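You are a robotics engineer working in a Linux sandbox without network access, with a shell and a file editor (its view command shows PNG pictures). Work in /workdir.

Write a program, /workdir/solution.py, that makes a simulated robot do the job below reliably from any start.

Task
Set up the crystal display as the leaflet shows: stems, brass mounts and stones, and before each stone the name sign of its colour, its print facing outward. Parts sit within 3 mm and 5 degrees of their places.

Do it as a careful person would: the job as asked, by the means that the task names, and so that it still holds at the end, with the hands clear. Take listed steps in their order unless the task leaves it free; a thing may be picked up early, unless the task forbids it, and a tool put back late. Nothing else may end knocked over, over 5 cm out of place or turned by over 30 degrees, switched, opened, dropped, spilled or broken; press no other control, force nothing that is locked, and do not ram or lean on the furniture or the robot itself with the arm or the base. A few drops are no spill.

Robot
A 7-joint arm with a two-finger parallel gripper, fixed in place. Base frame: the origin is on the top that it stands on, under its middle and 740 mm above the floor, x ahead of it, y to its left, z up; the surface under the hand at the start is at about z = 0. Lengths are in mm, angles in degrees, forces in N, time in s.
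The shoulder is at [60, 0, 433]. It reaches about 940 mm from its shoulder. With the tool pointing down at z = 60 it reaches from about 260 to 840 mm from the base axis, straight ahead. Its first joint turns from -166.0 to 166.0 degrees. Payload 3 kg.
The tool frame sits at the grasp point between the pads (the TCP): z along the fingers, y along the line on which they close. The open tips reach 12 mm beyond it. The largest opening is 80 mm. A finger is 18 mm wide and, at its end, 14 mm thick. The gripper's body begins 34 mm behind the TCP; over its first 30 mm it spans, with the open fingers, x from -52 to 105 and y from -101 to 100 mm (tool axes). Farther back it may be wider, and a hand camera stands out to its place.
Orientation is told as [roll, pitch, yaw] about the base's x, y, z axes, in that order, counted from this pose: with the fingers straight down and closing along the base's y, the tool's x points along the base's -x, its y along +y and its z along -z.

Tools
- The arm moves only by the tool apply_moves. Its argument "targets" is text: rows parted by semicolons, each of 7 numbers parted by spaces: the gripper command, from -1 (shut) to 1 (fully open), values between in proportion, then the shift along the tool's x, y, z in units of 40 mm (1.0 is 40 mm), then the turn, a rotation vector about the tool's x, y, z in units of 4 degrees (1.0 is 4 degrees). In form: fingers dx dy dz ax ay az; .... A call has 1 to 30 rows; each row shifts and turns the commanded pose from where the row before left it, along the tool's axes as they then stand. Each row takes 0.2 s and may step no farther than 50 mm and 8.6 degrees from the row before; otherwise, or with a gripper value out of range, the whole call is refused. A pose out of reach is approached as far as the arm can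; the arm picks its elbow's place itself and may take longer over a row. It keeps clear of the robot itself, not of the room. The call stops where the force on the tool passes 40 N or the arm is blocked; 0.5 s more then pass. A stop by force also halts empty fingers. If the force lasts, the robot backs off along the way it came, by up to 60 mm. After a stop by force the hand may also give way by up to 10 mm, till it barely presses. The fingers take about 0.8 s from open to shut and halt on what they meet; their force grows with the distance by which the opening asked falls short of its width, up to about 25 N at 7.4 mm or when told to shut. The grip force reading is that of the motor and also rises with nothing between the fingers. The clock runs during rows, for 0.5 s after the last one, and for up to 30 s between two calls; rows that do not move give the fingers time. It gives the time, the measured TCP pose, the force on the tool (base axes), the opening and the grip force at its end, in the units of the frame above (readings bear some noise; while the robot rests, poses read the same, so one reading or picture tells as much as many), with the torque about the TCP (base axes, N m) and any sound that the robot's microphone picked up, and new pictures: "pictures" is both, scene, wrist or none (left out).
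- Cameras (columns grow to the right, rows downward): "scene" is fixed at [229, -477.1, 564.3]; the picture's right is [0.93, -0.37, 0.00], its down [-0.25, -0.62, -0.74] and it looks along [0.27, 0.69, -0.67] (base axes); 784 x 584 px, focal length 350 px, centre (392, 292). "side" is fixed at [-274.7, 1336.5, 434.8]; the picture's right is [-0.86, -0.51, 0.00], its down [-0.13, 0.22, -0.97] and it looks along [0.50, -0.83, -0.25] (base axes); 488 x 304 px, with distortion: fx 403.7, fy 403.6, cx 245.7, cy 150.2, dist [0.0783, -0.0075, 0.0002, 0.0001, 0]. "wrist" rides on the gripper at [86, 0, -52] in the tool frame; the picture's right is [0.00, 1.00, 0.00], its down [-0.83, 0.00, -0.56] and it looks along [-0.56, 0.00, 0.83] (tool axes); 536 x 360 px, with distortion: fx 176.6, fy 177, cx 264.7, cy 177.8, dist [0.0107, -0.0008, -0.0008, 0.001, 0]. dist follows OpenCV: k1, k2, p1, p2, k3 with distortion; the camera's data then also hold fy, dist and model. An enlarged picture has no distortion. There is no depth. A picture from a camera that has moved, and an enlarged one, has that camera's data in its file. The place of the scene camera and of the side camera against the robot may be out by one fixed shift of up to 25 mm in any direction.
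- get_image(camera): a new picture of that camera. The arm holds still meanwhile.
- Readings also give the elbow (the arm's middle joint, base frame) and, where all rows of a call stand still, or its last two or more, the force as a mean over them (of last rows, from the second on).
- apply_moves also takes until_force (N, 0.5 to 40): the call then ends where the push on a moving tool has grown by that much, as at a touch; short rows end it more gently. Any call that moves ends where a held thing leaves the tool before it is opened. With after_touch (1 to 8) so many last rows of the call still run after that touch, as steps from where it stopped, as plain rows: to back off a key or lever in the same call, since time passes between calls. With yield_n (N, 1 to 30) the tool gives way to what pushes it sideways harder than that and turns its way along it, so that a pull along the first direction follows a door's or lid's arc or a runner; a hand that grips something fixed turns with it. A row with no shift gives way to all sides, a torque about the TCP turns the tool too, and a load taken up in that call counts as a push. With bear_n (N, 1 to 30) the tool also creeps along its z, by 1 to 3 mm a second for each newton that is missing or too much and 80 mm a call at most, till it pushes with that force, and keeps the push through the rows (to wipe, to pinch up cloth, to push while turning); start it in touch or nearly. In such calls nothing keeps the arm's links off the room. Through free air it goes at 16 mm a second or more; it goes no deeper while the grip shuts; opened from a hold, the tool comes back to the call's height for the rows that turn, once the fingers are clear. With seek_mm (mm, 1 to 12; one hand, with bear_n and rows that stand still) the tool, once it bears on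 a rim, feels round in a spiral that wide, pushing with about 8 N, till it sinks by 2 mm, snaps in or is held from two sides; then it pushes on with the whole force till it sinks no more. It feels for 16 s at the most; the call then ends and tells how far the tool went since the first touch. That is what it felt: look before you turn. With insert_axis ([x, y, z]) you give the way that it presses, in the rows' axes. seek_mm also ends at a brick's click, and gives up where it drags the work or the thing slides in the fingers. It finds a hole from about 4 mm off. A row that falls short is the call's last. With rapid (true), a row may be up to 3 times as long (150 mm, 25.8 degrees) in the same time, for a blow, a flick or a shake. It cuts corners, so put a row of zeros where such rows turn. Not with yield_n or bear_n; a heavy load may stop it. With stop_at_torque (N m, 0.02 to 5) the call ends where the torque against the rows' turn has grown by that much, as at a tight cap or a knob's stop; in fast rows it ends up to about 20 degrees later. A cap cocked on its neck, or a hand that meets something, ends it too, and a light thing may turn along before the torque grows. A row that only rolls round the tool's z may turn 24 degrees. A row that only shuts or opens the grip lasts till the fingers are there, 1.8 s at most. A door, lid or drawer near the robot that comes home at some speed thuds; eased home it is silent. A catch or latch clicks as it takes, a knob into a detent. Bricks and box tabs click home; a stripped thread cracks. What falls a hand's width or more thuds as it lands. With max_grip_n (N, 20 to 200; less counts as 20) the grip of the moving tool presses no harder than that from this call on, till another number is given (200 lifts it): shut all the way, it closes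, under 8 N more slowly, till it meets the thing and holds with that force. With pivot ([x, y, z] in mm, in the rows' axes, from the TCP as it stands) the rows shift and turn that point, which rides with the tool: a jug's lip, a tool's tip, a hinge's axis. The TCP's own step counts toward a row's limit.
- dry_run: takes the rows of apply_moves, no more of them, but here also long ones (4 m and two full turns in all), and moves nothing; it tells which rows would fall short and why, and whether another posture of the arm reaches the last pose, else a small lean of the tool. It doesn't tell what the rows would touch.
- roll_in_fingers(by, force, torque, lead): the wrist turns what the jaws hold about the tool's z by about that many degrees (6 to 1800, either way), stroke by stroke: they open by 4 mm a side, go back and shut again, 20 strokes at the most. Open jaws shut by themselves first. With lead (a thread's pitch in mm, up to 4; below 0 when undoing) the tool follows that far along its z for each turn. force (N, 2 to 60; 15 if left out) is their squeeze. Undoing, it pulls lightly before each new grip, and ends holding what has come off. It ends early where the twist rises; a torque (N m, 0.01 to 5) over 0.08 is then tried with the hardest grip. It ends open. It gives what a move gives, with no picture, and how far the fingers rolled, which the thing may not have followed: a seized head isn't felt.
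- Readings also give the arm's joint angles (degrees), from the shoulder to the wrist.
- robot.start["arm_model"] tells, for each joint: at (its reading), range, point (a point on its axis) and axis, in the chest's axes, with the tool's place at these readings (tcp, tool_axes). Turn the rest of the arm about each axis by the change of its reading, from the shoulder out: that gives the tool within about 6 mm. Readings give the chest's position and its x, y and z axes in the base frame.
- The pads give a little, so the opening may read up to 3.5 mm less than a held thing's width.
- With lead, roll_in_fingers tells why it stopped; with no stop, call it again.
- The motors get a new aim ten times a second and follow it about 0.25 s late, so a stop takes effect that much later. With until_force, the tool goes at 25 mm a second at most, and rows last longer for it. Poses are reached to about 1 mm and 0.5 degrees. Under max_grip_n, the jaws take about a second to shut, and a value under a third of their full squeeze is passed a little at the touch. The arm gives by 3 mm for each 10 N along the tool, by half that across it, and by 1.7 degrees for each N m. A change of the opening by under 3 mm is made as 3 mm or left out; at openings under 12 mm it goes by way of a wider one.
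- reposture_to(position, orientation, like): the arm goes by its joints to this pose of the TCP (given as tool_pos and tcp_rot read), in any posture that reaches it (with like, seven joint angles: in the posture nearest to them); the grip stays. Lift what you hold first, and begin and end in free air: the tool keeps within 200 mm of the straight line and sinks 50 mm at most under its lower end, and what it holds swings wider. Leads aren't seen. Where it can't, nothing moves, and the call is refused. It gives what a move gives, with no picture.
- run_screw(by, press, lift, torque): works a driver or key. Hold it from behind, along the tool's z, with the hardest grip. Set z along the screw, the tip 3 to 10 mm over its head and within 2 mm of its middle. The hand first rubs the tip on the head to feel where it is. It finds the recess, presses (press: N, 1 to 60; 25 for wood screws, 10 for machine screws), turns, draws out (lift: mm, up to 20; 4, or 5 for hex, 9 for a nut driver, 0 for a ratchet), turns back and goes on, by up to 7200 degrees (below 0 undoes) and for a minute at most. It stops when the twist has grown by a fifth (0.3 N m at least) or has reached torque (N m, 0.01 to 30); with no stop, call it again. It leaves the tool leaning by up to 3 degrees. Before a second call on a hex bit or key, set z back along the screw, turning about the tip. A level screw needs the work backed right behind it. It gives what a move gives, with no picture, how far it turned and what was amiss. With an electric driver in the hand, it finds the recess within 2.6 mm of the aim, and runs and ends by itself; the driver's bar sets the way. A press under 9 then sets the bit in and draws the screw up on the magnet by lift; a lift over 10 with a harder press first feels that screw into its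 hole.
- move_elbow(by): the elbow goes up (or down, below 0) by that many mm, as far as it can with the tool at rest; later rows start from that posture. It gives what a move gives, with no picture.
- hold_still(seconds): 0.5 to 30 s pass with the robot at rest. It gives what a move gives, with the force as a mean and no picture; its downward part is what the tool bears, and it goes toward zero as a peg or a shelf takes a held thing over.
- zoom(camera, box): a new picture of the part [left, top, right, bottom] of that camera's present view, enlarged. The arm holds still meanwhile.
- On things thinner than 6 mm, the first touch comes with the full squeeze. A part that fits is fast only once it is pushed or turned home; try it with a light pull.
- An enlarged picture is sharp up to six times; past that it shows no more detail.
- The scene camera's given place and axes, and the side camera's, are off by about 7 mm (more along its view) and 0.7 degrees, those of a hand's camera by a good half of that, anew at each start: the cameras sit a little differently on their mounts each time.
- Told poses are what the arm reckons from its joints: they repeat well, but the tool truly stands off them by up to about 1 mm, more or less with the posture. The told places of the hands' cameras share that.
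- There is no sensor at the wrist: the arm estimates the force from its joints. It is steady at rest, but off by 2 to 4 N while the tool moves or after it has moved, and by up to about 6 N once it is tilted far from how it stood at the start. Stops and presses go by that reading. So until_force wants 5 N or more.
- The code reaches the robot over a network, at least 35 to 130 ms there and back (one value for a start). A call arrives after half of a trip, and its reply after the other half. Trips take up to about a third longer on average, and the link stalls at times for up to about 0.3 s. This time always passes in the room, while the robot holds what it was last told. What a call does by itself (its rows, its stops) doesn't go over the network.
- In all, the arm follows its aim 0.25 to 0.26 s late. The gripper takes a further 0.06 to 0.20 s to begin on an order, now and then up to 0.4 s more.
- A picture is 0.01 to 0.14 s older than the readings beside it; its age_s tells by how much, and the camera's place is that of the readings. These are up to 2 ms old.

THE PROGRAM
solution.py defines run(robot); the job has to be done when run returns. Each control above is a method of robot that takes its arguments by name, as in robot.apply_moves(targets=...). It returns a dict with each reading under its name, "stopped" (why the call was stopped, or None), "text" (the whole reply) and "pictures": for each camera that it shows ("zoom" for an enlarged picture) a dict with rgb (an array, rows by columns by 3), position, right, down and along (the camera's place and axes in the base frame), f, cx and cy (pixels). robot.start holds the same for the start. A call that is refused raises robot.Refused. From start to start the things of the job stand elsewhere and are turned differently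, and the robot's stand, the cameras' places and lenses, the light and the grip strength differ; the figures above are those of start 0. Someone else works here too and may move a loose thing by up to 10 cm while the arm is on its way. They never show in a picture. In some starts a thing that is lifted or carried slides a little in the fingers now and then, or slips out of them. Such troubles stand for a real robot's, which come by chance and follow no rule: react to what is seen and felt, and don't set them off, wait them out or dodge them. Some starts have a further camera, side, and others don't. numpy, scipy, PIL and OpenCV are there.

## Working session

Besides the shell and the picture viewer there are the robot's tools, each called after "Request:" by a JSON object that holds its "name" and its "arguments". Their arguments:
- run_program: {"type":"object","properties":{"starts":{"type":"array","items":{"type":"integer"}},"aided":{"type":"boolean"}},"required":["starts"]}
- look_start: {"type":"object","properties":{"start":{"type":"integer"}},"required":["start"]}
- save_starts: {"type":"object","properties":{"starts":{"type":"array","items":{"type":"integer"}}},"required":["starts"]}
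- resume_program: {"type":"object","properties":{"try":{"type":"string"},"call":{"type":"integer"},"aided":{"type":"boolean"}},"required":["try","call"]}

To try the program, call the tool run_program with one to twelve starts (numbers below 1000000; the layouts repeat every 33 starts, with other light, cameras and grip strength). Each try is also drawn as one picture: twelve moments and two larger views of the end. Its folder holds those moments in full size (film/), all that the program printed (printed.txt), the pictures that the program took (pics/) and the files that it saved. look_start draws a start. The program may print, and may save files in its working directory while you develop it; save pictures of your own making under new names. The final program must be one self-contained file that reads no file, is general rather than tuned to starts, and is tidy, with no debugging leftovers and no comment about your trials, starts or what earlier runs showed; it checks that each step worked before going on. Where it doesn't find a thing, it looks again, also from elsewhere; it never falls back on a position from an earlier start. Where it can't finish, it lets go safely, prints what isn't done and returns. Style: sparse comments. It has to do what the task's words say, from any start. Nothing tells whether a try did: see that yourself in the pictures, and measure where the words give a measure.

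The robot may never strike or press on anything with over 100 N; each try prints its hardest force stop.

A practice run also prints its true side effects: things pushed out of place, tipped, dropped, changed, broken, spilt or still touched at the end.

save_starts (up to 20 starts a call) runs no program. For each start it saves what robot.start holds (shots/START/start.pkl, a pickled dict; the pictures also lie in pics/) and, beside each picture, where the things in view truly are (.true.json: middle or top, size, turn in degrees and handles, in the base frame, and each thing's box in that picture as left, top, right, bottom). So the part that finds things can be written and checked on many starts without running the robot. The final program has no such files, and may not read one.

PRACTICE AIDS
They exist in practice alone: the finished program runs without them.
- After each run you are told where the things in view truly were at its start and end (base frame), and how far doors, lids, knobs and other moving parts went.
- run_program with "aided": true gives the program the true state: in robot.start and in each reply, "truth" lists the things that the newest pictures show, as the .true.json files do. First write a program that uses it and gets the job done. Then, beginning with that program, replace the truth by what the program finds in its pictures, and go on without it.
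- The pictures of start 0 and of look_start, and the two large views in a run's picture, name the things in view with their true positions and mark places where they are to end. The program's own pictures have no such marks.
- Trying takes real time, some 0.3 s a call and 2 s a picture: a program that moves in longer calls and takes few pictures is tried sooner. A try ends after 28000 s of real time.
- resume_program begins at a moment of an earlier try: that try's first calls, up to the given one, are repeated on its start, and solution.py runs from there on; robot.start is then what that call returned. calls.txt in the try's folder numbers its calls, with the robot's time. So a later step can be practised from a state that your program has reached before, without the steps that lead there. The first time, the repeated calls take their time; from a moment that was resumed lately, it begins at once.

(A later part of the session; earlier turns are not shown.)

```bash
cd /workdir; cat src/40_fit.py src/45_layout.py src/47_scene.py src/48_leaflet.py
```

```text
# ---------------------------------------------------------------- fitting shapes to edges

FREE = np.eye(6)


class Edges:
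    """The visible edges of a shape in one view."""

    def __init__(self, shape, T, view, blocks=()):
        eye = apply(inv(T), view.eye)
        spacing = max(shape.radius / 40, 4 * np.linalg.norm(eye - shape.middle) / view.focal[0])
        own, way, weight = shape.outline(eye, spacing)
        pts = apply(T, own)
        keep = view.sees(pts, blocks) & (pts[:, 2] > -5)
        self.view, self.own, self.weight, pts = view, own[keep], weight[keep], pts[keep]
        self.whole = weight.sum()
        self.uv = view.project(pts)
        self.along = unit(view.project(apply(T, self.own + 0.05 * way[keep])) - self.uv)
        self.normal = self.along[:, ::-1] * [1, -1]
        slope = np.stack([((view.project(pts + 0.05 * T[:3, k]) - self.uv) * self.normal).sum(1) / 0.05
                          for k in range(3)], 1)
        self.jacobian = np.c_[slope, np.radians(np.cross(self.own, slope))]

    def contrast(self, step, count):
        """Edge strength across each edge point, at steps from -count to count."""
        across = np.arange(-count - 1, count + 2)[:, None] * step * self.normal[:, None] + self.uv[:, None]
        colour = sum(self.view.sample(across + t * self.along[:, None]) for t in (-1.5, 0, 1.5)) / 3
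        level = ndimage.uniform_filter1d(np.linalg.norm(colour, axis=-1), 11, mode='nearest')
        return np.linalg.norm(colour[:, 2:] - colour[:, :-2], axis=-1) / (level[:, 1:-1] + 40)

    def offsets(self, reach):
        """Offset in pixels to the best edge within reach, and its strength from 0 to 1."""
        count = int(np.ceil(reach)) + 1
        g = self.contrast(1.0, count)
        mid = g[:, 1:-1]
        peaks = np.where((mid >= g[:, :-2]) & (mid > g[:, 2:]), strength(mid), 0)
        k = (peaks * np.exp(-0.5 * (np.arange(1 - count, count) / reach) ** 2)).argmax(1)
        i = np.arange(len(g))
        a, b, c = g[i, k], g[i, k + 1], g[i, k + 2]
        return k + 1 - count + np.clip(0.5 * (a - c) / np.minimum(a - 2 * b + c, -1e-6), -0.5, 0.5), peaks[i, k]


def strength(contrast):
    return contrast ** 2 / (contrast ** 2 + 0.07 ** 2)


class Fit(NamedTuple):
    T: np.ndarray
    score: float
    seen: float


def edges_in(shape, T, views, blocks):
    return [e for e in (Edges(shape, T, v, blocks) for v in views) if len(e.uv) > 3]


def search(edges, ways, spread, rng):
    """The step within the spread that lays the most edge points on edges."""
    tables, slopes = [], []
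    for e in edges:
        J = e.jacobian @ ways.T
        step = max(1.0, np.linalg.norm(J * spread, axis=1).max() * 1.3 / 24)
        table = ndimage.gaussian_filter1d(strength(e.contrast(step, 24)), 0.7)
        tables.append((table - 0.5 * table.mean(1, keepdims=True)) * e.weight[:, None])
        slopes.append(J / step)
    every = max(1, sum(map(len, tables)) // 350)
    table, J = np.concatenate(tables)[::every], np.concatenate(slopes)[::every]
    table = table / np.concatenate([e.weight for e in edges])[::every].sum()
    steps = np.r_[np.zeros((1, len(spread))), rng.uniform(-1, 1, (400 * len(spread), len(spread)))]
    for k in range(5):
        at = np.clip(np.rint(steps * spread @ J.T).astype(int) + 24, 0, 48)
        score = table[np.arange(len(table)), at].sum(1) - 0.02 * (steps ** 2).mean(1)
        best = steps[np.argsort(-score)[:max(3, 24 >> k)]]
        near = np.repeat(best, 360 // len(best), 0)
        steps = np.r_[best, np.clip(near + rng.normal(0, 0.2 * 0.55 ** k, near.shape), -1.1, 1.1)]
    return best[0] * spread


def fit(shape, T, views, ways, spread, blocks=(), trust=None):
    """Moves a shape along the given twists, by up to about the spread, onto the edges in the views."""
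    ways, spread = np.array(ways, float), np.array(spread, float)
    stiff = 1 / np.array(spread if trust is None else trust, float) ** 2
    rng, total = np.random.default_rng(0), np.zeros(len(spread))
    for scale in (1, 0.3, 0.1):
        edges = edges_in(shape, T, views, blocks)
        if not edges or max(abs(e.jacobian @ ways.T * spread * scale).max() for e in edges) < 2.5:
            break
        step = search(edges, ways, spread * scale, rng)
        T, total = T @ twist(step @ ways), total + step
    for reach in (3.0, 2.0, 1.5, 1.5):
        edges = edges_in(shape, T, views, blocks)
        if not edges:
            return Fit(T, 0.0, 0.0)
        J = np.concatenate([e.jacobian for e in edges]) @ ways.T
        weight = np.concatenate([e.weight for e in edges])
        off, sure = np.concatenate([e.offsets(reach) for e in edges], 1)
        step = np.zeros(len(spread))
        for _ in range(3):
            w = weight / weight.mean() * sure / (1 + ((off - J @ step) / (0.4 * reach)) ** 2) / 4
            step = np.linalg.solve(J.T * w @ J + np.diag(stiff), J.T * w @ off - stiff * total)
        T, total = T @ twist(step @ ways), total + step
    score = weight @ (sure * np.exp(-0.5 * ((off - J @ step) / 1.2) ** 2)) / weight.sum()
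    return Fit(T, score, weight.sum() / np.mean([e.whole for e in edges]))


def calibrate(views, poses, error, blocks):
    """The camera's error on its mount and the base's pose, from views in which the base was fitted."""
    terms = []
    for view, T in zip(views, poses):
        e = Edges(BASE, T, view, blocks)
        off, sure = e.offsets(1.5)
        terms.append((e, e.uv + off[:, None] * e.normal, np.sqrt(sure * e.weight / e.weight.mean())))
    start = upright(*poses[0][:2, 3], 0, yaw_of(poses[0]))

    def residuals(v):
        out = [v[:3] / 6, v[3:6] / 0.8, v[9:] / 0.4]
        for (e, uv, w), slack in zip(terms, v[9:].reshape(-1, 3)):
            pts = apply(start @ upright(*v[6:8], 0, v[8]), e.own) + slack
            miss = ((e.view.mount(twist(v[:6])).project(pts) - uv) * e.normal).sum(1)
            out.append(0.4 * w * np.arctan(miss))
        return np.concatenate(out)

    v = np.r_[error[:3, 3], rotvec(error[:3, :3]), np.zeros(3), np.ravel([T[:3, 3] - start[:3, 3] for T in poses])]
    v = optimize.least_squares(residuals, v, method='lm', max_nfev=3000).x
    return twist(v[:6]), start @ upright(*v[6:8], 0, v[8])


# ---------------------------------------------------------------- the layout of the table

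LEVEL = FREE[[0, 1, 5]]


def level_grid(T, x_range, y_range, z, cell):
    x, y = np.meshgrid(np.arange(*x_range, cell), np.arange(*y_range, cell), indexing='ij')
    return apply(T, np.stack([x, y, np.full(x.shape, float(z))], -1))


def mat_grid(table, z, cell, border=0.0):
    return level_grid(table, *[(border - h, h - border) for h in MAT_HALF], z, cell)


def mosaic(views, pts, blocks):
    """Colours of a grid of points, mostly from the steepest view, and which of them were seen."""
    total, weight = np.zeros(pts.shape), np.zeros(pts.shape[:2])
    for view in views:
        w = view.sees(pts, blocks) * unit(view.eye - pts)[..., 2] ** 20
        total += w[..., None] * view.colours(pts)
        weight += w
    return total / np.maximum(weight, 1e-30)[..., None], weight > 0


def mat_colour(rgb):
    """The colour of the dark, grey mat among some pixels."""
    rgb = rgb.reshape(-1, 3)
    dark = rgb[rgb.max(1) <= np.percentile(rgb.max(1), 45)]
    spread = np.ptp(dark, axis=1) / (dark.max(1) + 10)
    return np.median(dark[spread <= np.percentile(spread, 60)], 0)


def stands_out(rgb, mat):
    """0 on the mat, 1 where a pixel is brighter or more coloured than it."""
    level = np.log((rgb + 8) / (mat + 8))
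    return np.clip(np.maximum((level.max(-1) - 0.6) / 0.35, (np.ptp(level, axis=-1) - 0.18) / 0.2), 0, 1)


def matches(image, pts, allowed, pattern, size, yaws, count):
    """Level poses at which a pattern, a function of x and y, best matches a grid's values."""
    step = pts[1, 0] - pts[0, 0]
    cell = np.linalg.norm(step)
    x, y = np.meshgrid(*[np.arange(-int(size / cell), int(size / cell) + 1) * cell] * 2, indexing='ij')
    scores = []
    for c, s in zip(np.cos(np.radians(yaws)), np.sin(np.radians(yaws))):
        kernel = np.float32(pattern(c * x + s * y, c * y - s * x))
        scores.append(cv2.filter2D(np.float32(image), -1, kernel, borderType=cv2.BORDER_CONSTANT))
    top, which = np.where(allowed, np.max(scores, 0), -9), np.argmax(scores, 0)
    found = []
    for _ in range(count):
        i = np.unravel_index(top.argmax(), top.shape)
        found.append(upright(*pts[i][:2], 0, np.degrees(np.arctan2(step[1], step[0])) + yaws[which[i]]))
        top[np.linalg.norm(pts - pts[i], axis=-1) < 30] = -9
    return found


def rectangle(half, depth):
    def pattern(x, y):
        out = np.maximum(abs(x) - half[0], abs(y) - half[1])
        inner, border = (out < -2) & (out > -depth), (out > 4) & (out < 18)
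        return inner / inner.sum() - border / border.sum()
    return pattern


def find_table(views):
    """The fit of the mat (x toward the wall) and its colour."""
    pts = level_grid(np.eye(4), (-450, 1200), (-1100, 1100), 0, 7.0)
    rgb, seen = mosaic(views, pts, [b.grown(12) for b in STAND])
    near = np.linalg.norm(pts[..., :2] - SHOULDER[:2], axis=-1)
    mat = mat_colour(rgb[seen & (near < 480)])
    image = seen * (0.5 - stands_out(rgb, mat))
    T, = matches(image, pts, near < 650, rectangle(MAT_HALF, 90), 720, np.arange(-90, 90, 1.5), 1)
    if T[:3, 0] @ T[:3, 3] < 0:
        T = T @ upright(0, 0, 0, 180)
    return fit(MAT, T, views, LEVEL, (9, 9, 1), STAND), mat


def find_leaflet(views, table, mat):
    """The leaflet's fit, from the bright stretch of its lower edge."""
    def pattern(deep, aside):
        aside = abs(aside) - SHEET_WIDTH / 2
        inner = (deep > 2) & (deep < 150) & (aside < -0.3 * deep)
        border = (deep < -2) & (deep > -30) & (aside < 0)
        ends = (abs(deep) < 20) & (aside > 8) & (aside < 40)
        return inner / inner.sum() - 0.6 * border / border.sum() - 0.3 * ends / ends.sum()

    pts = mat_grid(table, 0, 4.0)
    rgb, seen = mosaic(views, pts, STAND)
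    level = np.log((rgb + 8) / (mat + 8))
    paper = seen * np.clip((level.min(-1) - 0.4) / 0.3, 0, 1) * np.clip((0.55 - np.ptp(level, axis=-1)) / 0.2, 0, 1)
    return max((fit(LEAFLET, T, views, LEVEL, (15, 25, 4), STAND)
                for T in matches(paper, pts, seen, pattern, 280, np.arange(-21, 22, 3), 2)), key=lambda f: f.score)


def find_block(shape, views, table, mat, blocks):
    """The fit of a wooden block that stands on the mat, clear of other blocks."""
    half = shape.blocks[0].half
    pts = mat_grid(table, shape.height, 4.0, 20)
    rgb, seen = mosaic(views, pts, [b.grown(3) for b in blocks])
    image = seen * (stands_out(rgb, mat) - 0.3)
    allowed = np.min([b.distance(pts * [1, 1, 0] + 10 * Z) for b in blocks], 0) > half[:2].min() - 5
    allowed = ndimage.binary_erosion(allowed, iterations=2)
    guesses = matches(image, pts, allowed, rectangle(half, 22), np.hypot(*half[:2]) + 24, np.arange(-90, 90, 3), 4)
    fits = [fit(shape, T @ upright(0, 0, 0, t), views, LEVEL, (16, 16, 4), blocks)
            for T in guesses for t in (0, 180)[:1 + (shape is BASE)]]
    return max(fits, key=lambda f: f.score * min(1, f.seen))


# ---------------------------------------------------------------- what stands where

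class Thing:
    """A shape at a pose, which is counted from its holder if it sits in one."""

    def __init__(self, shape, T, kind=None, colour=None, holder=None):
        self.shape, self.kind, self.colour = shape, kind, colour
        self.holder, self.local, self.seat = holder, T, T if holder else None
        self.failed, self.origin, self.trials = [], [], 0

    @property
    def root(self):
        return self.holder.root if self.holder else self

    @property
    def home(self):
        """The pose if it and all under it sit true in their seats."""
        return self.holder.home @ self.seat if self.holder else self.local

    def rests_on(self, other):
        return self is other or bool(self.holder and self.holder.rests_on(other))

    @property
    def T(self):
        return self.holder.T @ self.local if self.holder else self.local

    @T.setter
    def T(self, T):
        self.local = inv(self.holder.T) @ T if self.holder else T

    @property
    def blocks(self):
        return [b.moved(self.T) for b in self.shape.blocks]

    @property
    def points(self):
        return apply(self.T, self.shape.points)

    @property
    def middle(self):
        return apply(self.T, self.shape.middle)

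    def __str__(self):
        size = '%d mm ' % self.shape.height if self.kind.name == 'stem' else ''
        return size + (self.colour + ' ' if self.colour else '') + self.kind.name


def hue_and_chroma(rgb, grey):
    level = np.float32((rgb + 6) / (grey + 6))
    hue = cv2.cvtColor(level.reshape(-1, 1, 3), cv2.COLOR_RGB2HSV)[:, 0, 0].reshape(level.shape[:-1])
    return hue, np.ptp(np.log(level), axis=-1)


def hue_misses(hue):
    return abs(wrap(np.asarray(hue)[..., None] - np.array(list(HUES.values()))))


def silhouette(shape, T, view, corner=(0, 0), size=None):
    mask = np.zeros((view.size if size is None else size)[::-1], np.uint8)
    for body in shape.bodies:
        uv = np.int32(8 * (view.project(apply(T, body)) - corner))
        cv2.fillConvexPoly(mask, cv2.convexHull(uv), 1, shift=3)
    return mask > 0


def rests(kind):
    """The poses in which a part can lie still on a flat top."""
    azimuth = kind.grips[0].yaw + 90
    tilts, centre = np.arange(0, 181, 1.0), kind.shape.points.mean(0)
    leans = [turn(Y, t) @ turn(Z, -azimuth) for t in tilts]
    height = np.array([-((kind.shape.points - centre) @ R[2]).min() for R in leans])
    stable = np.nonzero(height == ndimage.minimum_filter1d(height, 61, mode='mirror'))[0]
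    return [pose((0, 0, -(kind.shape.points @ leans[i][2]).min()), leans[i]) for i in stable]


def ways_in(axes, T, picks):
    """Twists of a thing at T that shift it along, or turn it about, the axes of another frame."""
    rel = inv(axes) @ T
    R, p = rel[:3, :3], rel[:3, 3]
    ways = np.block([[R, np.zeros((3, 3))], [np.radians(np.cross(np.eye(3), p)) @ R, R]])
    return ways[picks]


def level_ways(shape, T):
    return ways_in(pose(apply(T, shape.middle)), T, [0, 1, 5])


class Blob(NamedTuple):
    view: View
    mask: np.ndarray
    filled: np.ndarray
    free: np.ndarray
    colour: str
    uv: np.ndarray
    grain: float

    def overlap(self, shape, T):
        reach = int(95 / self.grain)
        low = np.maximum(self.uv.astype(int) - reach, 0)
        high = np.minimum(self.uv.astype(int) + reach, self.view.size)
        cut = np.s_[low[1]:high[1], low[0]:high[0]]
        drawn = silhouette(shape, T, self.view, low, high - low) & self.free[cut]
        hits = (drawn & self.mask[cut]).sum() * 0.4 + (drawn & self.filled[cut]).sum() * 0.6
        return hits / max((drawn | self.mask[cut]).sum(), 1)


class Scene:
    """The table with its fixed things and the parts found so far."""

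    def __init__(self, views):
        table, self.mat = find_table(views)
        self.table = table.T
        self.things, self.parts = [Thing(LEAFLET, find_leaflet(views, self.table, self.mat).T)], []
        for shape in (BASE, STEM_RACK, SIGN_RACK):
            self.things.append(Thing(shape, find_block(shape, views, self.table, self.mat, self.blocks()).T))
        self.leaflet, self.base, self.stem_rack, self.sign_rack = self.things
        self.room = [under(0), box((MAT_HALF[0] + 12, -2000, 0), (2000, 2000, 2000)).moved(self.table)]
        self.low = under(135)

    def blocks(self, *without):
        return STAND + [b for t in self.things + self.parts if t not in without for b in t.blocks]

    @contextlib.contextmanager
    def supposing(self, moves):
        """Puts things, for a while, at other poses or into other holders and seats."""
        before = {thing: (thing.holder, thing.local) for thing in moves}
        for thing, where in moves.items():
            thing.holder, thing.local = where if isinstance(where, tuple) else (None, where)
        try:
            yield
        finally:
            for thing, where in before.items():
                thing.holder, thing.local = where

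    def on_mat(self, pts, border=0.0):
        return (abs(apply(inv(self.table), pts)[..., :2]) < MAT_HALF - border).all(-1)

    def bare(self, view):
        """The pixels that should show nothing but the mat."""
        u, v = np.meshgrid(*[np.arange(0, n, 2) + 0.5 for n in view.size])
        ground = view.on_level(np.c_[u.ravel(), v.ravel()], 0)
        free = self.on_mat(ground, 3)
        free[free] = view.sees(ground[free], [b.grown(3.5) for b in self.blocks()])
        return free.reshape(u.shape).repeat(2, 0).repeat(2, 1)[:view.size[1], :view.size[0]]

    def mat_in(self, view):
        pts = mat_grid(self.table, 0, 12.0, 10).reshape(-1, 3)
        pts = pts[view.sees(pts, self.blocks())]
        return mat_colour(view.colours(pts)) if len(pts) > 30 else self.mat

    def blobs(self, view):
        """Patches on the mat that no known thing accounts for."""
        free = self.bare(view)
        if free.sum() < 400:
            return []
        grey = mat_colour(view.smooth[free])
        hue, chroma = hue_and_chroma(view.smooth, grey)
        bright = ((view.smooth + 6) / (grey + 6)).min(-1) > 2.3
        names = list(HUES)
        which = np.where(chroma > 0.2, hue_misses(hue).argmin(-1), names.index('yellow'))
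        filled = ndimage.binary_fill_holes(free & ((chroma > 0.33) | bright))
        found = []
        for k, colour in enumerate(names):
            mask = ndimage.binary_opening(filled & (which == k), np.ones((2, 2)))
            count, labels, stats, middles = cv2.connectedComponentsWithStats(np.uint8(ndimage.binary_fill_holes(mask)))
            for i in range(1, count):
                grain = np.linalg.norm(view.on_level(middles[i], 20) - view.eye) / view.focal[0]
                if stats[i, cv2.CC_STAT_AREA] > max(12, 260 / grain ** 2):
                    found.append(Blob(view, labels == i, filled, free, colour, middles[i], grain))
        return sorted(found, key=lambda b: -b.mask.sum() * b.grain ** 2)

    def explain(self, blob, views, wanted, lying):
        """The wanted part, as a thing, that fits a blob best, with the score of that fit."""
        guesses = []
        for kind, colour in wanted:
            brass = kind.name != 'stone'
            if blob.colour == colour or (blob.colour == 'yellow' and brass):
                for rest in rests(kind) if lying else [np.eye(4)]:
                    stands = abs(rest[2, 2]) > 0.99
                    period = 360 / len(kind.turns) if stands else 360
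                    tries = []
                    for yaw in np.arange(0, period, 15):
                        T = upright(0, 0, 0, yaw) @ rest
                        middle = apply(T, kind.shape.middle)
                        T = shifted(T, blob.view.on_level(blob.uv, middle[2])[0] - middle)
                        tries.append((blob.overlap(kind.shape, T), Thing(kind.shape, T, kind, colour)))
                    guesses.append(max(tries, key=lambda t: t[0]))
        best = 0.0, None
        for _, thing in sorted(guesses, key=lambda g: -g[0])[:3]:
            near = sorted(views, key=lambda v: np.linalg.norm(v.eye - thing.middle) / v.focal[0])
            near = [v for v in near if v.sees(thing.middle[None], self.blocks())[0]][:3] or [blob.view]
            found = fit(thing.shape, thing.T, near, level_ways(thing.shape, thing.T), (12, 12, 12), self.blocks())
            thing.T = found.T
            best = max(best, (found.score * blob.overlap(thing.shape, found.T), thing), key=lambda b: b[0])
        return best


# ---------------------------------------------------------------- reading the leaflet

def read_design(view, T):
    """Colour and stem length for each place, from the leaflet's view from above and its finished display."""
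    pts = level_grid(T @ SHEET, (4, SHEET_HEIGHT / 2 - 12), (6 - SHEET_WIDTH / 2, SHEET_WIDTH / 2 - 6), 0, 0.5)
    pts = pts[::-1, ::-1]
    rgb = view.colours(pts)
    paper = cv2.blur(cv2.dilate(cv2.blur(rgb, (9, 9)), np.ones((121, 61))), (61, 61))
    hue, chroma = hue_and_chroma(rgb, paper)
    ink = view.sees(pts) & ((chroma > 0.25) | (rgb.sum(-1) < 0.6 * paper.sum(-1)))
    ink = ndimage.binary_opening(ndimage.binary_fill_holes(ndimage.binary_opening(ink, np.ones((4, 4)))))
    count, labels, stats, _ = cv2.connectedComponentsWithStats(np.uint8(ink))
    large = 1 + np.argsort(-stats[1:, cv2.CC_STAT_AREA])[:2]
    if count < 3:
        return None
    figure, plan = sorted(large, key=lambda i: stats[i, 4] / stats[i, 2:4].prod())
    left, top, width, height, _ = stats[plan]
    if abs(width / height - 320 / 110) > 0.4:
        return None
    row = int(top + height * (0.5 - HOLE_X / 110))
    spots = [np.s_[row - 5:row + 6, u - 5:u + 6] for u in np.int32(left + width * (0.5 - PLACES / 320))]
    misses = np.array([np.median(hue_misses(hue[s].ravel()), 0) for s in spots])
    places, picks = optimize.linear_sum_assignment(misses)
    colours = [list(HUES)[k] for k in picks]

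    mask = (labels == figure)[:, stats[figure, 0]:stats[figure, 0] + stats[figure, 2]]
    upper, lower = len(mask) - mask.argmax(0), mask[::-1].argmax(0)
    peaks = signal.find_peaks(upper, prominence=15, distance=25)[0]
    if len(peaks) != len(PLACES) or misses[places, picks].max() > 35:
        return None
    front = np.arange(len(lower) // 10, len(lower) * 8 // 10)
    rise = upper[peaks] - np.polyval(np.polyfit(front, lower[front], 1), peaks)
    stones = np.array([STONES[c].shape.height for c in colours])
    match, lengths = max((np.corrcoef(rise, stones + n)[0, 1], n) for n in itertools.permutations(STEM_LENGTHS))
    return list(zip(colours, lengths)) if match > 0.97 else None
```

```bash
cd /workdir; cat src/50_plan.py src/55_grasp.py src/60_arm.py
```

```text
# ---------------------------------------------------------------- keeping clear

# Balls (x, y, z, radius) that cover the arm, by link, and the hand, in the tool's frame.
ARM_BALLS = {
    2: [(0, 0, -200, 62), (0, 0, -130, 60), (0, 0, -70, 60)],
    3: [(0, 0, -55, 60), (0, 0, 55, 60), (-50, 50, 0, 60)],
    4: [(0, 0, -280, 60), (0, 10, -220, 60), (0, 55, -165, 45), (0, 78, -115, 38), (0, 82, -65, 40),
        (0, 60, 0, 60), (0, 90, 0, 46)],
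    5: [(0, 0, 8, 52), (44, 0, 5, 50), (88, 40, 0, 48), (88, -10, 0, 47)],
}
HAND_BALLS = np.array(
    [(x, y, -45, 11) for x in (-9, 0, 9) for y in np.linspace(-91, 91, 15)]
    + [(0, y, z, 21) for y in np.linspace(-83, 83, 9) for z in (-62, -82)]
    + [(-41, y, z, 13.5) for y in (-7, 7) for z in (-52, -68)]
    + [(88, -6, -61, 19), (88, 6, -61, 19), (58, 0, -77, 11), (40, 0, -84, 11), (0, 0, -96, 32), (0, 0, -125, 46),
       (0, 0, -155, 45), (0, -66, -122, 25), (0, 60, -118, 16), (0, 90, -105, 14)], float)
FINGER_BALLS = np.array([(x, y, z, 5) for x in (-4.5, 4.5) for y in (5, 9.5) for z in (7.5, -2)]
                        + [(0, 11, -12, 9.5), (0, 15, -24, 11.5)], float)
ARM_LINK = np.concatenate([[k] * len(b) for k, b in ARM_BALLS.items()])
ARM_SPOT = np.concatenate([np.array(b, float) for b in ARM_BALLS.values()])
FAR = 60.0


def finger_balls(opening):
    one = FINGER_BALLS + [0, opening / 2, 0, 0]
    return np.r_[one, one * [1, -1, 1, 1]]


def hand_balls(opening):
    return np.r_[HAND_BALLS, finger_balls(opening)]


def balls_of(shape, T):
    """Balls that fill a shape."""
    balls = []
    for block in shape.blocks:
        r = min(block.half.min(), 7.0)
        steps = [np.linspace(r - h, h - r, int(np.ceil((h - r) / 4)) + 1) for h in block.half]
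        pts = np.stack(np.meshgrid(*steps), -1).reshape(-1, 3)
        if block.round:
            pts = np.concatenate([ring(block.half[0] - r, z, 12 if block.half[0] > r else 1) for z in steps[2]])
        balls.append(np.c_[apply(T @ block.T, pts), np.full(len(pts), r)])
    return np.concatenate(balls)


def gaps(pts, radii, blocks):
    """Least distance of each set of balls (n, balls, 3) from the blocks, up to FAR."""
    least = np.full(len(pts), FAR)
    if not len(pts):
        return least
    middle = pts.mean(1)
    size = (np.linalg.norm(pts - middle[:, None], axis=-1) + radii).max(1)
    for block in blocks:
        near = block.distance(middle) - size < least
        if near.any():
            least[near] = np.minimum(least[near], (block.distance(pts[near]) - radii).min(1))
    return least


def carried(balls, origins, axes):
    return balls[:, :3] @ axes.transpose(0, 2, 1) + origins[:, None]


def hand_gaps(poses, balls, blocks):
    poses = np.reshape(poses, (-1, 4, 4))
    return gaps(carried(balls, poses[:, :3, 3], poses[:, :3, :3]), balls[:, 3], blocks)


def segment_gaps(pts, radii, a, b, radius):
    run = (b - a)[:, None]
    part = np.clip(((pts - a[:, None]) * run).sum(-1) / (run ** 2).sum(-1), 0, 1)
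    return (np.linalg.norm(pts - a[:, None] - part[..., None] * run, axis=-1) - radii).min(1) - radius


def arm_gaps(q, blocks):
    """Clearance of the arm's links from the blocks, and of wrist and hand from the arm."""
    p, R = link_frames(q)
    pts = p[:, ARM_LINK] + np.einsum('nbij,bj->nbi', R[:, ARM_LINK], ARM_SPOT[:, :3])
    least = gaps(pts, ARM_SPOT[:, 3], blocks)
    big = HAND_BALLS[HAND_BALLS[:, 3] > 13]
    hand = carried(big, p[:, 6], R[:, 6])
    ends = np.concatenate([pts[:, -7:], hand], 1)
    radii = np.r_[ARM_SPOT[-7:, 3], big[:, 3]]
    across = 65 * R[:, 1, :, 2]
    for a, b, radius in ((p[:, 0] - 200 * Z, p[:, 0], 66), (p[:, 0] - across, p[:, 0] + across, 78),
                         (p[:, 0], p[:, 2], 66)):
        least = np.minimum(least, segment_gaps(ends, radii, a, b, radius))
    return np.minimum(least, segment_gaps(hand, big[:, 3], p[:, 4] - 120 * R[:, 4, :, 2], p[:, 3], 55))


def posture_costs(q):
    room = joint_room(q)
    return ((np.maximum(0, 1 - room / [25, 25, 25, 12, 25, 25, 25]) ** 2).sum(1) * 3
            + (q[:, 2] / 110) ** 2 + (q[:, 4] / 110) ** 2 + (q[:, 4] / 120) ** 6
            + (np.maximum(0, abs(q[:, 0]) - 100) / 50) ** 2)


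def best_postures(poses, blocks, start=None, count=1):
    """Postures for the last of a row of nearby tool poses from which the others can be tracked.

    Each comes as (cost, joints at every pose)."""
    q = postures(poses[0])
    q = q[joint_room(q).min(1) > 2.5]
    if not len(q):
        return []
    q = q[np.argsort(posture_costs(q))[:70]]
    cost, trail = np.zeros(len(q)), np.zeros((len(q), 0, 7))
    for k, T in enumerate(poses):
        miss = 0
        if k:
            q, miss = track(q, T)
        gap = arm_gaps(q, blocks)
        keep = (miss < 0.5) & (joint_room(q).min(1) > 2.5) & (gap > 8)
        if not keep.any():
            return []
        cost = np.maximum(cost, posture_costs(q) + 2 * np.maximum(0, 1 - gap / 40) ** 2)[keep]
        q, trail = q[keep], np.concatenate([trail, q[:, None]], 1)[keep]
    cost = cost + (abs(trail[:, -1] - trail[:, 0]).max(1) / 50) ** 2
    if start is not None:
        cost = cost + abs(q - start) @ [1, 1, 1, 1, 1, 1, 0.5] / 400
    picks = []
    for i in np.argsort(cost):
        if len(picks) < count and all(abs(q[i] - t[-1]).max() > 30 for _, t in picks):
            picks.append((cost[i], trail[i]))
    return picks


class Router:
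    """Finds ways through joint space that keep arm, hand and load off the blocks."""

    def __init__(self, balls, blocks, below):
        self.balls, self.blocks = balls, blocks + below
        self.rng = np.random.default_rng(1)

    def gaps(self, q):
        p, R = link_frames(q)
        hand = gaps(carried(self.balls, p[:, 6], R[:, 6]), self.balls[:, 3], self.blocks)
        lean = R[:, 6, 2, 2]
        return np.where(lean > 0.3, -1, np.minimum(hand, arm_gaps(q, self.blocks)))

    def clear(self, a, b):
        q = np.linspace(a, b, int(abs(b - a) @ [0.9, 0.9, 0.7, 0.7, 0.3, 0.3, 0.15]) + 3)
        need = np.full(len(q), self.margin)
        for end, gap in self.ends:
            need = np.minimum(need, gap - 1.5 + 0.6 * abs(q - end).max(1))
        return all((self.gaps(q[k::4]) >= need[k::4]).all() for k in (2, 0, 1, 3) if k < len(q))

    def lifted(self, q, height):
        T = tool_pose(q)
        for z in np.arange(T[2, 3] + 40, height + 39, 40):
            T[2, 3] = z
            inward = T[:3, 3] - SHOULDER
            T[:2, 3] += unit(inward[:2]) * np.clip(400 - np.hypot(*inward[:2]), -1, 1) * 12
            higher, miss = track(q, T)
            if miss[0] < 30:
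                q = np.clip(higher[0], JOINT_MIN + 3, JOINT_MAX - 3)
        return q

    def route(self, start, goal):
        self.ends = [(q, self.gaps(q)[0]) for q in (start, goal)]
        for self.margin in (22.0, 12.0):
            for height in (0, 130, 190, 250, 320, 400):
                way = [start, self.lifted(start, height), self.lifted(goal, height), goal]
                if all(self.clear(a, b) for a, b in zip(way, way[1:])):
                    return self.shortened(way)
            way = self.explore(start, goal)
            if way:
                return self.shortened(way)
        return None

    def explore(self, start, goal):
        trees = [[(start, None)], [(goal, None)]]
        for k in range(260):
            mix = self.rng.uniform()
            aim = mix * start + (1 - mix) * goal + self.rng.normal(0, 1, 7) * [25, 25, 25, 25, 30, 30, 20]
            aim = np.clip(aim, JOINT_MIN + 5, JOINT_MAX - 5)
            tips = []
            for tree in trees[::1 if k % 2 else -1]:
                node = min(tree, key=lambda n: abs(n[0] - aim).sum())
                reach = min(1, (400 if tips else 30) / max(abs(aim - node[0]).max(), 1e-6))
                aim = node[0] + reach * (aim - node[0])
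                if not self.clear(node[0], aim):
                    break
                tree.append((aim, node))
                tips.append(tree[-1])
            if len(tips) == 2:
                halves = [[], []]
                for half, node in zip(halves, tips[::1 if k % 2 else -1]):
                    while node:
                        half.append(node[0])
                        node = node[1]
                return halves[0][::-1] + halves[1][1:]
        return None

    def shortened(self, way):
        short, i = [way[0]], 0
        while i < len(way) - 1:
            i = next(j for j in range(len(way) - 1, i, -1) if j == i + 1 or self.clear(way[i], way[j]))
            if abs(way[i] - short[-1]).max() > 1e-6:
                short.append(way[i])
        return short


# ---------------------------------------------------------------- choosing grasps

HOVER = 22.0


def for_hand(blocks):
    """The robot holds its hand a little off its own stand."""
    return [b.grown(8) if b is PLATE else b for b in blocks]


def shortfall(gap, enough):
    return np.maximum(0, 1 - gap / enough) ** 2


def within_reach(poses):
    wrist = poses[:, :3, 3] - 207 * poses[:, :3, 2]
    return np.linalg.norm(wrist - SHOULDER, axis=1) < 810


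def lean_of(T):
    return angle(T[:3, 2], Z)


class Visit(NamedTuple):
    """How the tool takes or sets down a part; both ways lead from that spot out into free air."""
    cost: float
    turn: float
    at: np.ndarray
    empty: list
    loaded: list
    q_empty: np.ndarray
    q_loaded: np.ndarray


class Site:
    """A pose at which a part is taken or set down, among the things around it."""

    def __init__(self, scene, part, T, rise, margin, seat=None, avoid=()):
        self.kind, self.T, self.rise, self.margin, self.seat, self.avoid = part.kind, T, rise, margin, seat, avoid
        self.solid = scene.blocks(part) + scene.room
        self.blocks, self.low = for_hand(self.solid), [scene.low]
        self.own = [b.moved(T) for b in part.shape.blocks]
        self.turned = np.array([T @ upright(0, 0, 0, t) for t in part.kind.turns])

    def drop(self, grip):
        return 0.0 if self.seat is None else grip.drop

    def screen(self, grip, helds):
        """Tool poses for each hold and each turn of the part, and what they cost the hand alone."""
        poses = (self.turned @ np.linalg.inv(helds)[:, None]).reshape(-1, 4, 4)
        poses[:, 2, 3] += self.drop(grip)
        tilt = np.degrees(np.arccos(np.clip(-poses[:, 2, 2], -1, 1)))
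        costs = np.where((tilt < 72) & (abs(poses[:, 2, 1]) < 0.2) & within_reach(poses), (tilt / 42) ** 2, np.inf)
        for R in self.avoid:
            costs[abs(poses[:, :3, :3] - R).max((1, 2)) < 0.2] += 4
        for balls, blocks, least, price in (
                (finger_balls(grip.width + 2 * self.margin), self.blocks, 0.8, lambda gap: 2 * shortfall(gap, 5)),
                (HAND_BALLS, self.blocks, 2.5, lambda gap: 3 * shortfall(gap, 10) + shortfall(gap, 30)),
                (HAND_BALLS, self.own * (self.seat is None), 1.5, lambda gap: 0)):
            i = np.isfinite(costs)
            gap = hand_gaps(poses[i], balls, blocks)
            costs[i] += np.where(gap > least, price(gap), np.inf)
        return poses.reshape(len(helds), -1, 4, 4), costs.reshape(len(helds), -1)

    def leg(self, start, way, balls, load, blocks):
        """The end of a straight way out into free air, its least clearance and its length."""
        steps = np.arange(0, 230, 10.0)
        poses = np.array([shifted(start, way * s) for s in steps])
        gap, free = hand_gaps(poses, balls, blocks), hand_gaps(poses, balls, self.low)
        if load is not None:
            gap = np.minimum(gap, hand_gaps(poses, load, self.solid))
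            free = np.minimum(free, hand_gaps(poses, load, self.low))
        passable = np.minimum.accumulate(gap) > 0.8
        k = np.argmax(np.minimum(np.minimum(gap, free), 22) * (steps > 10) - 0.03 * steps - 99 * ~passable)
        price = steps[k] / 300 + 2 * shortfall(min(gap[k], free[k]), 20) + 2 * shortfall(gap[:k + 1].min(), 6)
        return poses[k], price if passable[k] and gap[k] > 6 else np.inf

    def hidden(self, tool, held):
        """How much of the seat the camera can't see from a tool pose."""
        pts = self.seat + ring(12, 0, 8)
        eye = (tool @ CAMERA)[:3, 3]
        blocks = [b.moved(tool @ held) for b in self.kind.shape.blocks] + [b.grown(-1) for b in self.solid]
        return np.any([b.hides(eye, pts) for b in blocks], 0).mean()

    def ways(self, at, held, grip):
        spread, shut = hand_balls(grip.width + 2 * self.margin), hand_balls(grip.width)
        pts = apply(held, self.kind.shape.points)
        depth = -pts[abs(pts[:, 0]) < max(abs(pts[:, 0]).min() + 1, 30), 2].min()
        back = shifted(at, -max(depth + 20, 12) * at[:3, 2])
        risen = shifted(at, (self.rise - self.drop(grip)) * Z)
        if min(hand_gaps(np.linspace(at, back, 6), spread, self.blocks).min(),
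               hand_gaps(np.linspace(at, risen, 6), shut, self.blocks).min()) < 0.8:
            return None
        cost, paths = 0.0, []
        for start, balls, load, blocks in ((back, spread, None, self.blocks + self.own),
                                           (risen, shut, balls_of(self.kind.shape, held), self.blocks)):
            options = []
            for way in (Z, -at[:3, 2], unit(Z - at[:3, 2]))[:1 + 2 * (at[2, 2] > -0.995)]:
                end, price = self.leg(start, way, balls, load, blocks)
                if load is not None and self.seat is not None:
                    price += 3 * min(self.hidden(T, held) for T in (start, end)) ** 2
                options.append((price, [start, end]))
            price, path = min(options, key=lambda o: o[0])
            cost, paths = cost + price, paths + [path]
        return (cost, paths) if cost < np.inf else None

    def visit(self, grip, held, start=None, limit=np.inf):
        """The best way to hold the part here, with the part at the pose held in the tool."""
        (poses,), (costs,) = self.screen(grip, held[None])
        ranked = []
        for i in np.nonzero(costs < limit)[0]:
            found = best_postures([poses[i]], self.solid, start)
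            if found:
                ranked.append((costs[i] + found[0][0], i))
        best, tried = None, 0
        for floor, i in sorted(ranked):
            if floor > (best.cost if best else limit) or tried == 4:
                break
            ways = self.ways(poses[i], held, grip)
            if not ways:
                continue
            price, (empty, loaded) = ways
            chain = [poses[i]] + empty + empty[:1] + [poses[i]] + loaded
            for effort, trail in best_postures(chain, self.solid, start):
                tried += 1
                if not best or costs[i] + price + effort < best.cost:
                    best = Visit(costs[i] + price + effort, self.kind.turns[i], poses[i], empty, loaded,
                                 trail[2], trail[-1])
        return best

    def hold(self, grip, tilt):
        """The part's pose in the tool, which keeps its fingertips off the top that the part lies on."""
        held, lean = grip.held(tilt), lean_of(self.T)
        if lean < 30:
            return held
        slant = np.radians(np.sign(tilt) * (abs(tilt) - lean))
        up = np.array([np.sin(slant), 0, -np.cos(slant)])
        above = apply(self.T, grip.spot)[2] - apply(self.T, self.kind.shape.points)[:, 2].min()
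        sunk = (apply(held, grip.spot) - [[9, 0, 12], [-9, 0, 12]]) @ up
        return shifted(held, -up * max(0.0, sunk.max() + 1.5 - above))


class Transfer(NamedTuple):
    cost: float
    grip: Grip
    held: np.ndarray
    take: Visit
    leave: Visit


def plan_transfer(source, target, start=None, patience=25):
    """The best grasp that serves at both sites; the awkward ones are tried only if the plain ones serve badly."""
    best, tilts = None, np.arange(-175, 180, 5)
    tilts = tilts[(abs(abs(tilts) - lean_of(source.T)) < 72) & (abs(abs(tilts) - lean_of(target.T)) < 72)]
    for plain in (True, False):
        options = []
        for grip in source.kind.grips:
            some = tilts[((tilts % 10 == 0) & (grip.cost < 2)) == plain]
            if len(some) and not (best and grip.cost > best.cost - 1.5):
                helds = np.array([source.hold(grip, tilt) for tilt in some])
                first, second = (site.screen(grip, helds)[1].min(1) for site in (source, target))
                options += [(grip.cost + a + b, b, grip, held) for a, b, held in zip(first, second, helds)
                            if a + b < np.inf]
        for floor, rest, grip, held in sorted(options, key=lambda o: o[0])[:patience * (1 if plain else 3)]:
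            limit = best.cost - grip.cost - 0.4 if best else np.inf
            if best and floor > best.cost - 1.2:
                break
            take = source.visit(grip, held, start, limit - rest - 0.4)
            leave = take and target.visit(grip, held, take.q_loaded, limit - take.cost)
            if leave and (not best or grip.cost + take.cost + leave.cost < best.cost):
                best = Transfer(grip.cost + take.cost + leave.cost, grip, held, take, leave)
        if best and best.cost < 5.5:
            break
    return best


def plan_view(scene, pts, distance, start, balls, wish):
    """A posture from which the camera sees some points from about that far; wish prices the line of sight."""
    middle, blocks = pts.mean(0), scene.blocks() + scene.room
    options = []
    for yaw, tilt, scale in itertools.product(every(30), (-30, -10, 10, 30), (1, 1.35, 1.8)):
        R = turn(Z, yaw) @ turn(Y, tilt) @ DOWN
        for slant in (38, 20):
            sight = R @ turn(Y, -slant) @ Z
            T = pose(middle - sight * distance * scale - R @ CAMERA[:3, 3], R)
            options.append((wish(sight) + 3 * (scale - 1) + 0.4 * (slant < 30), T))
    poses = np.array([T for _, T in options])
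    fine = within_reach(poses) & (hand_gaps(poses, balls, for_hand(blocks) + [scene.low]) > 22)
    best = np.inf, None
    for cost, T in sorted((o for o, ok in zip(options, fine) if ok), key=lambda o: o[0]):
        if cost > best[0] - 0.3:
            break
        eye = (T @ CAMERA)[:3, 3]
        cost += 8 * np.any([b.grown(-1).hides(eye, pts) for b in blocks], 0).mean()
        if cost < best[0] - 0.3:
            for effort, trail in best_postures([T], blocks, start):
                best = min(best, (cost + effort, trail[0]), key=lambda b: b[0])
    return best[1]


def along(way, within=15):
    return lambda sight: (angle(sight, way) / within) ** 2


def facing(normal):
    return lambda sight: 25 * shortfall(-sight @ normal, 0.6) + (angle(sight, -Z) / 90) ** 2


# ---------------------------------------------------------------- driving the arm

FINEST = 0.19


class Arm:
    """The robot's controls in terms of poses, with its latest readings."""

    def __init__(self, robot):
        self.robot = robot
        self.grip = 1.0
        self.error = np.eye(4)
        self.read(robot.start)

    def read(self, reply):
        self.reply = reply
        R = Rotation.from_euler('xyz', reply['tcp_rot'], degrees=True).as_matrix() @ DOWN
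        self.T = pose(reply['tool_pos'], R)
        self.q = np.array(reply['joint angles'], float)
        self.opening = float(reply['gripper_width'])
        self.force = np.array(reply['ft_force'], float)
        self.stopped = reply['stopped']

    def rows(self, start, goal, step, rest=0):
        shift, spin = goal[:3, 3] - start[:3, 3], rotvec(start[:3, :3].T @ goal[:3, :3])
        count = int(np.clip(np.ceil(max(np.linalg.norm(shift) / step, np.linalg.norm(spin) / 6)), 1, 30 - rest))
        rows = [np.r_[self.grip, (start[:3, :3] @ turn(spin, k / count)).T @ shift / count / 40, spin / count / 4]
                for k in range(count)]
        rows += [np.r_[self.grip, np.zeros(6)]] * rest
        return ';'.join(' '.join('%.5f' % v for v in row) for row in rows)

    def miss(self, goal):
        return np.linalg.norm(goal[:3, 3] - self.T[:3, 3])

    def slide(self, goal, step=20.0, rest=0, **options):
        """Moves the tool in a straight line; tells whether it went unhindered."""
        self.read(self.robot.apply_moves(targets=self.rows(self.T, goal, step, rest), **options))
        return not self.stopped and self.miss(goal) < 3

    def settle(self, goal, within=0.35, tries=5):
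        """Corrects the small sideways miss that a move leaves."""
        for _ in range(tries):
            miss = (goal - self.T)[:3, 3]
            if np.hypot(*miss[:2]) < within:
                return
            self.slide(pose(self.T[:3, 3] + miss * [0.7, 0.7, 0.5], goal[:3, :3]))

    def open_to(self, width):
        self.grip = float(np.clip(width / 40 - 1, -1, 1))
        self.slide(self.T, rest=2)

    def hop(self, q):
        T = tool_pose(q)
        angles = Rotation.from_matrix(T[:3, :3] @ DOWN.T).as_euler('xyz', degrees=True)
        try:
            self.read(self.robot.reposture_to(position=T[:3, 3].tolist(), orientation=angles.tolist(),
                                              like=q.tolist()))
        except self.robot.Refused:
            for step in np.linspace(self.q, q, int(abs(q - self.q).max() / 8) + 2)[1:]:
                if not self.slide(tool_pose(step)):
                    return False
        return not self.stopped and self.miss(T) < 6

    def look(self, around=None, border=1.15):
        """A wrist picture, enlarged to the given points if there are any."""
        if around is None:
            picture = self.robot.get_image(camera='wrist')['pictures']['wrist']
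        else:
            lens = self.robot.start['pictures']['wrist']
            size = np.array(lens['rgb'].shape[1::-1], float)
            c = apply(inv(self.T @ CAMERA @ self.error), around)
            uv = np.clip(c[:, :2] / np.maximum(c[:, 2:], 1) * lens['f'] + [lens['cx'], lens['cy']], 0, size)
            least = max(1 / 6, FINEST * lens['f'] / np.linalg.norm(c, axis=1).min())
            half = size / 2 * min(max((np.ptp(uv, axis=0) * border / size).max(), least), 0.99)
            middle = np.clip((uv.min(0) + uv.max(0)) / 2, half, size - half)
            frame_box = np.r_[middle - half, middle + half].round(1).tolist()
            picture = self.robot.zoom(camera='wrist', box=frame_box)['pictures']['zoom']
        return View(picture, self.T, self.opening).mount(self.error)
```

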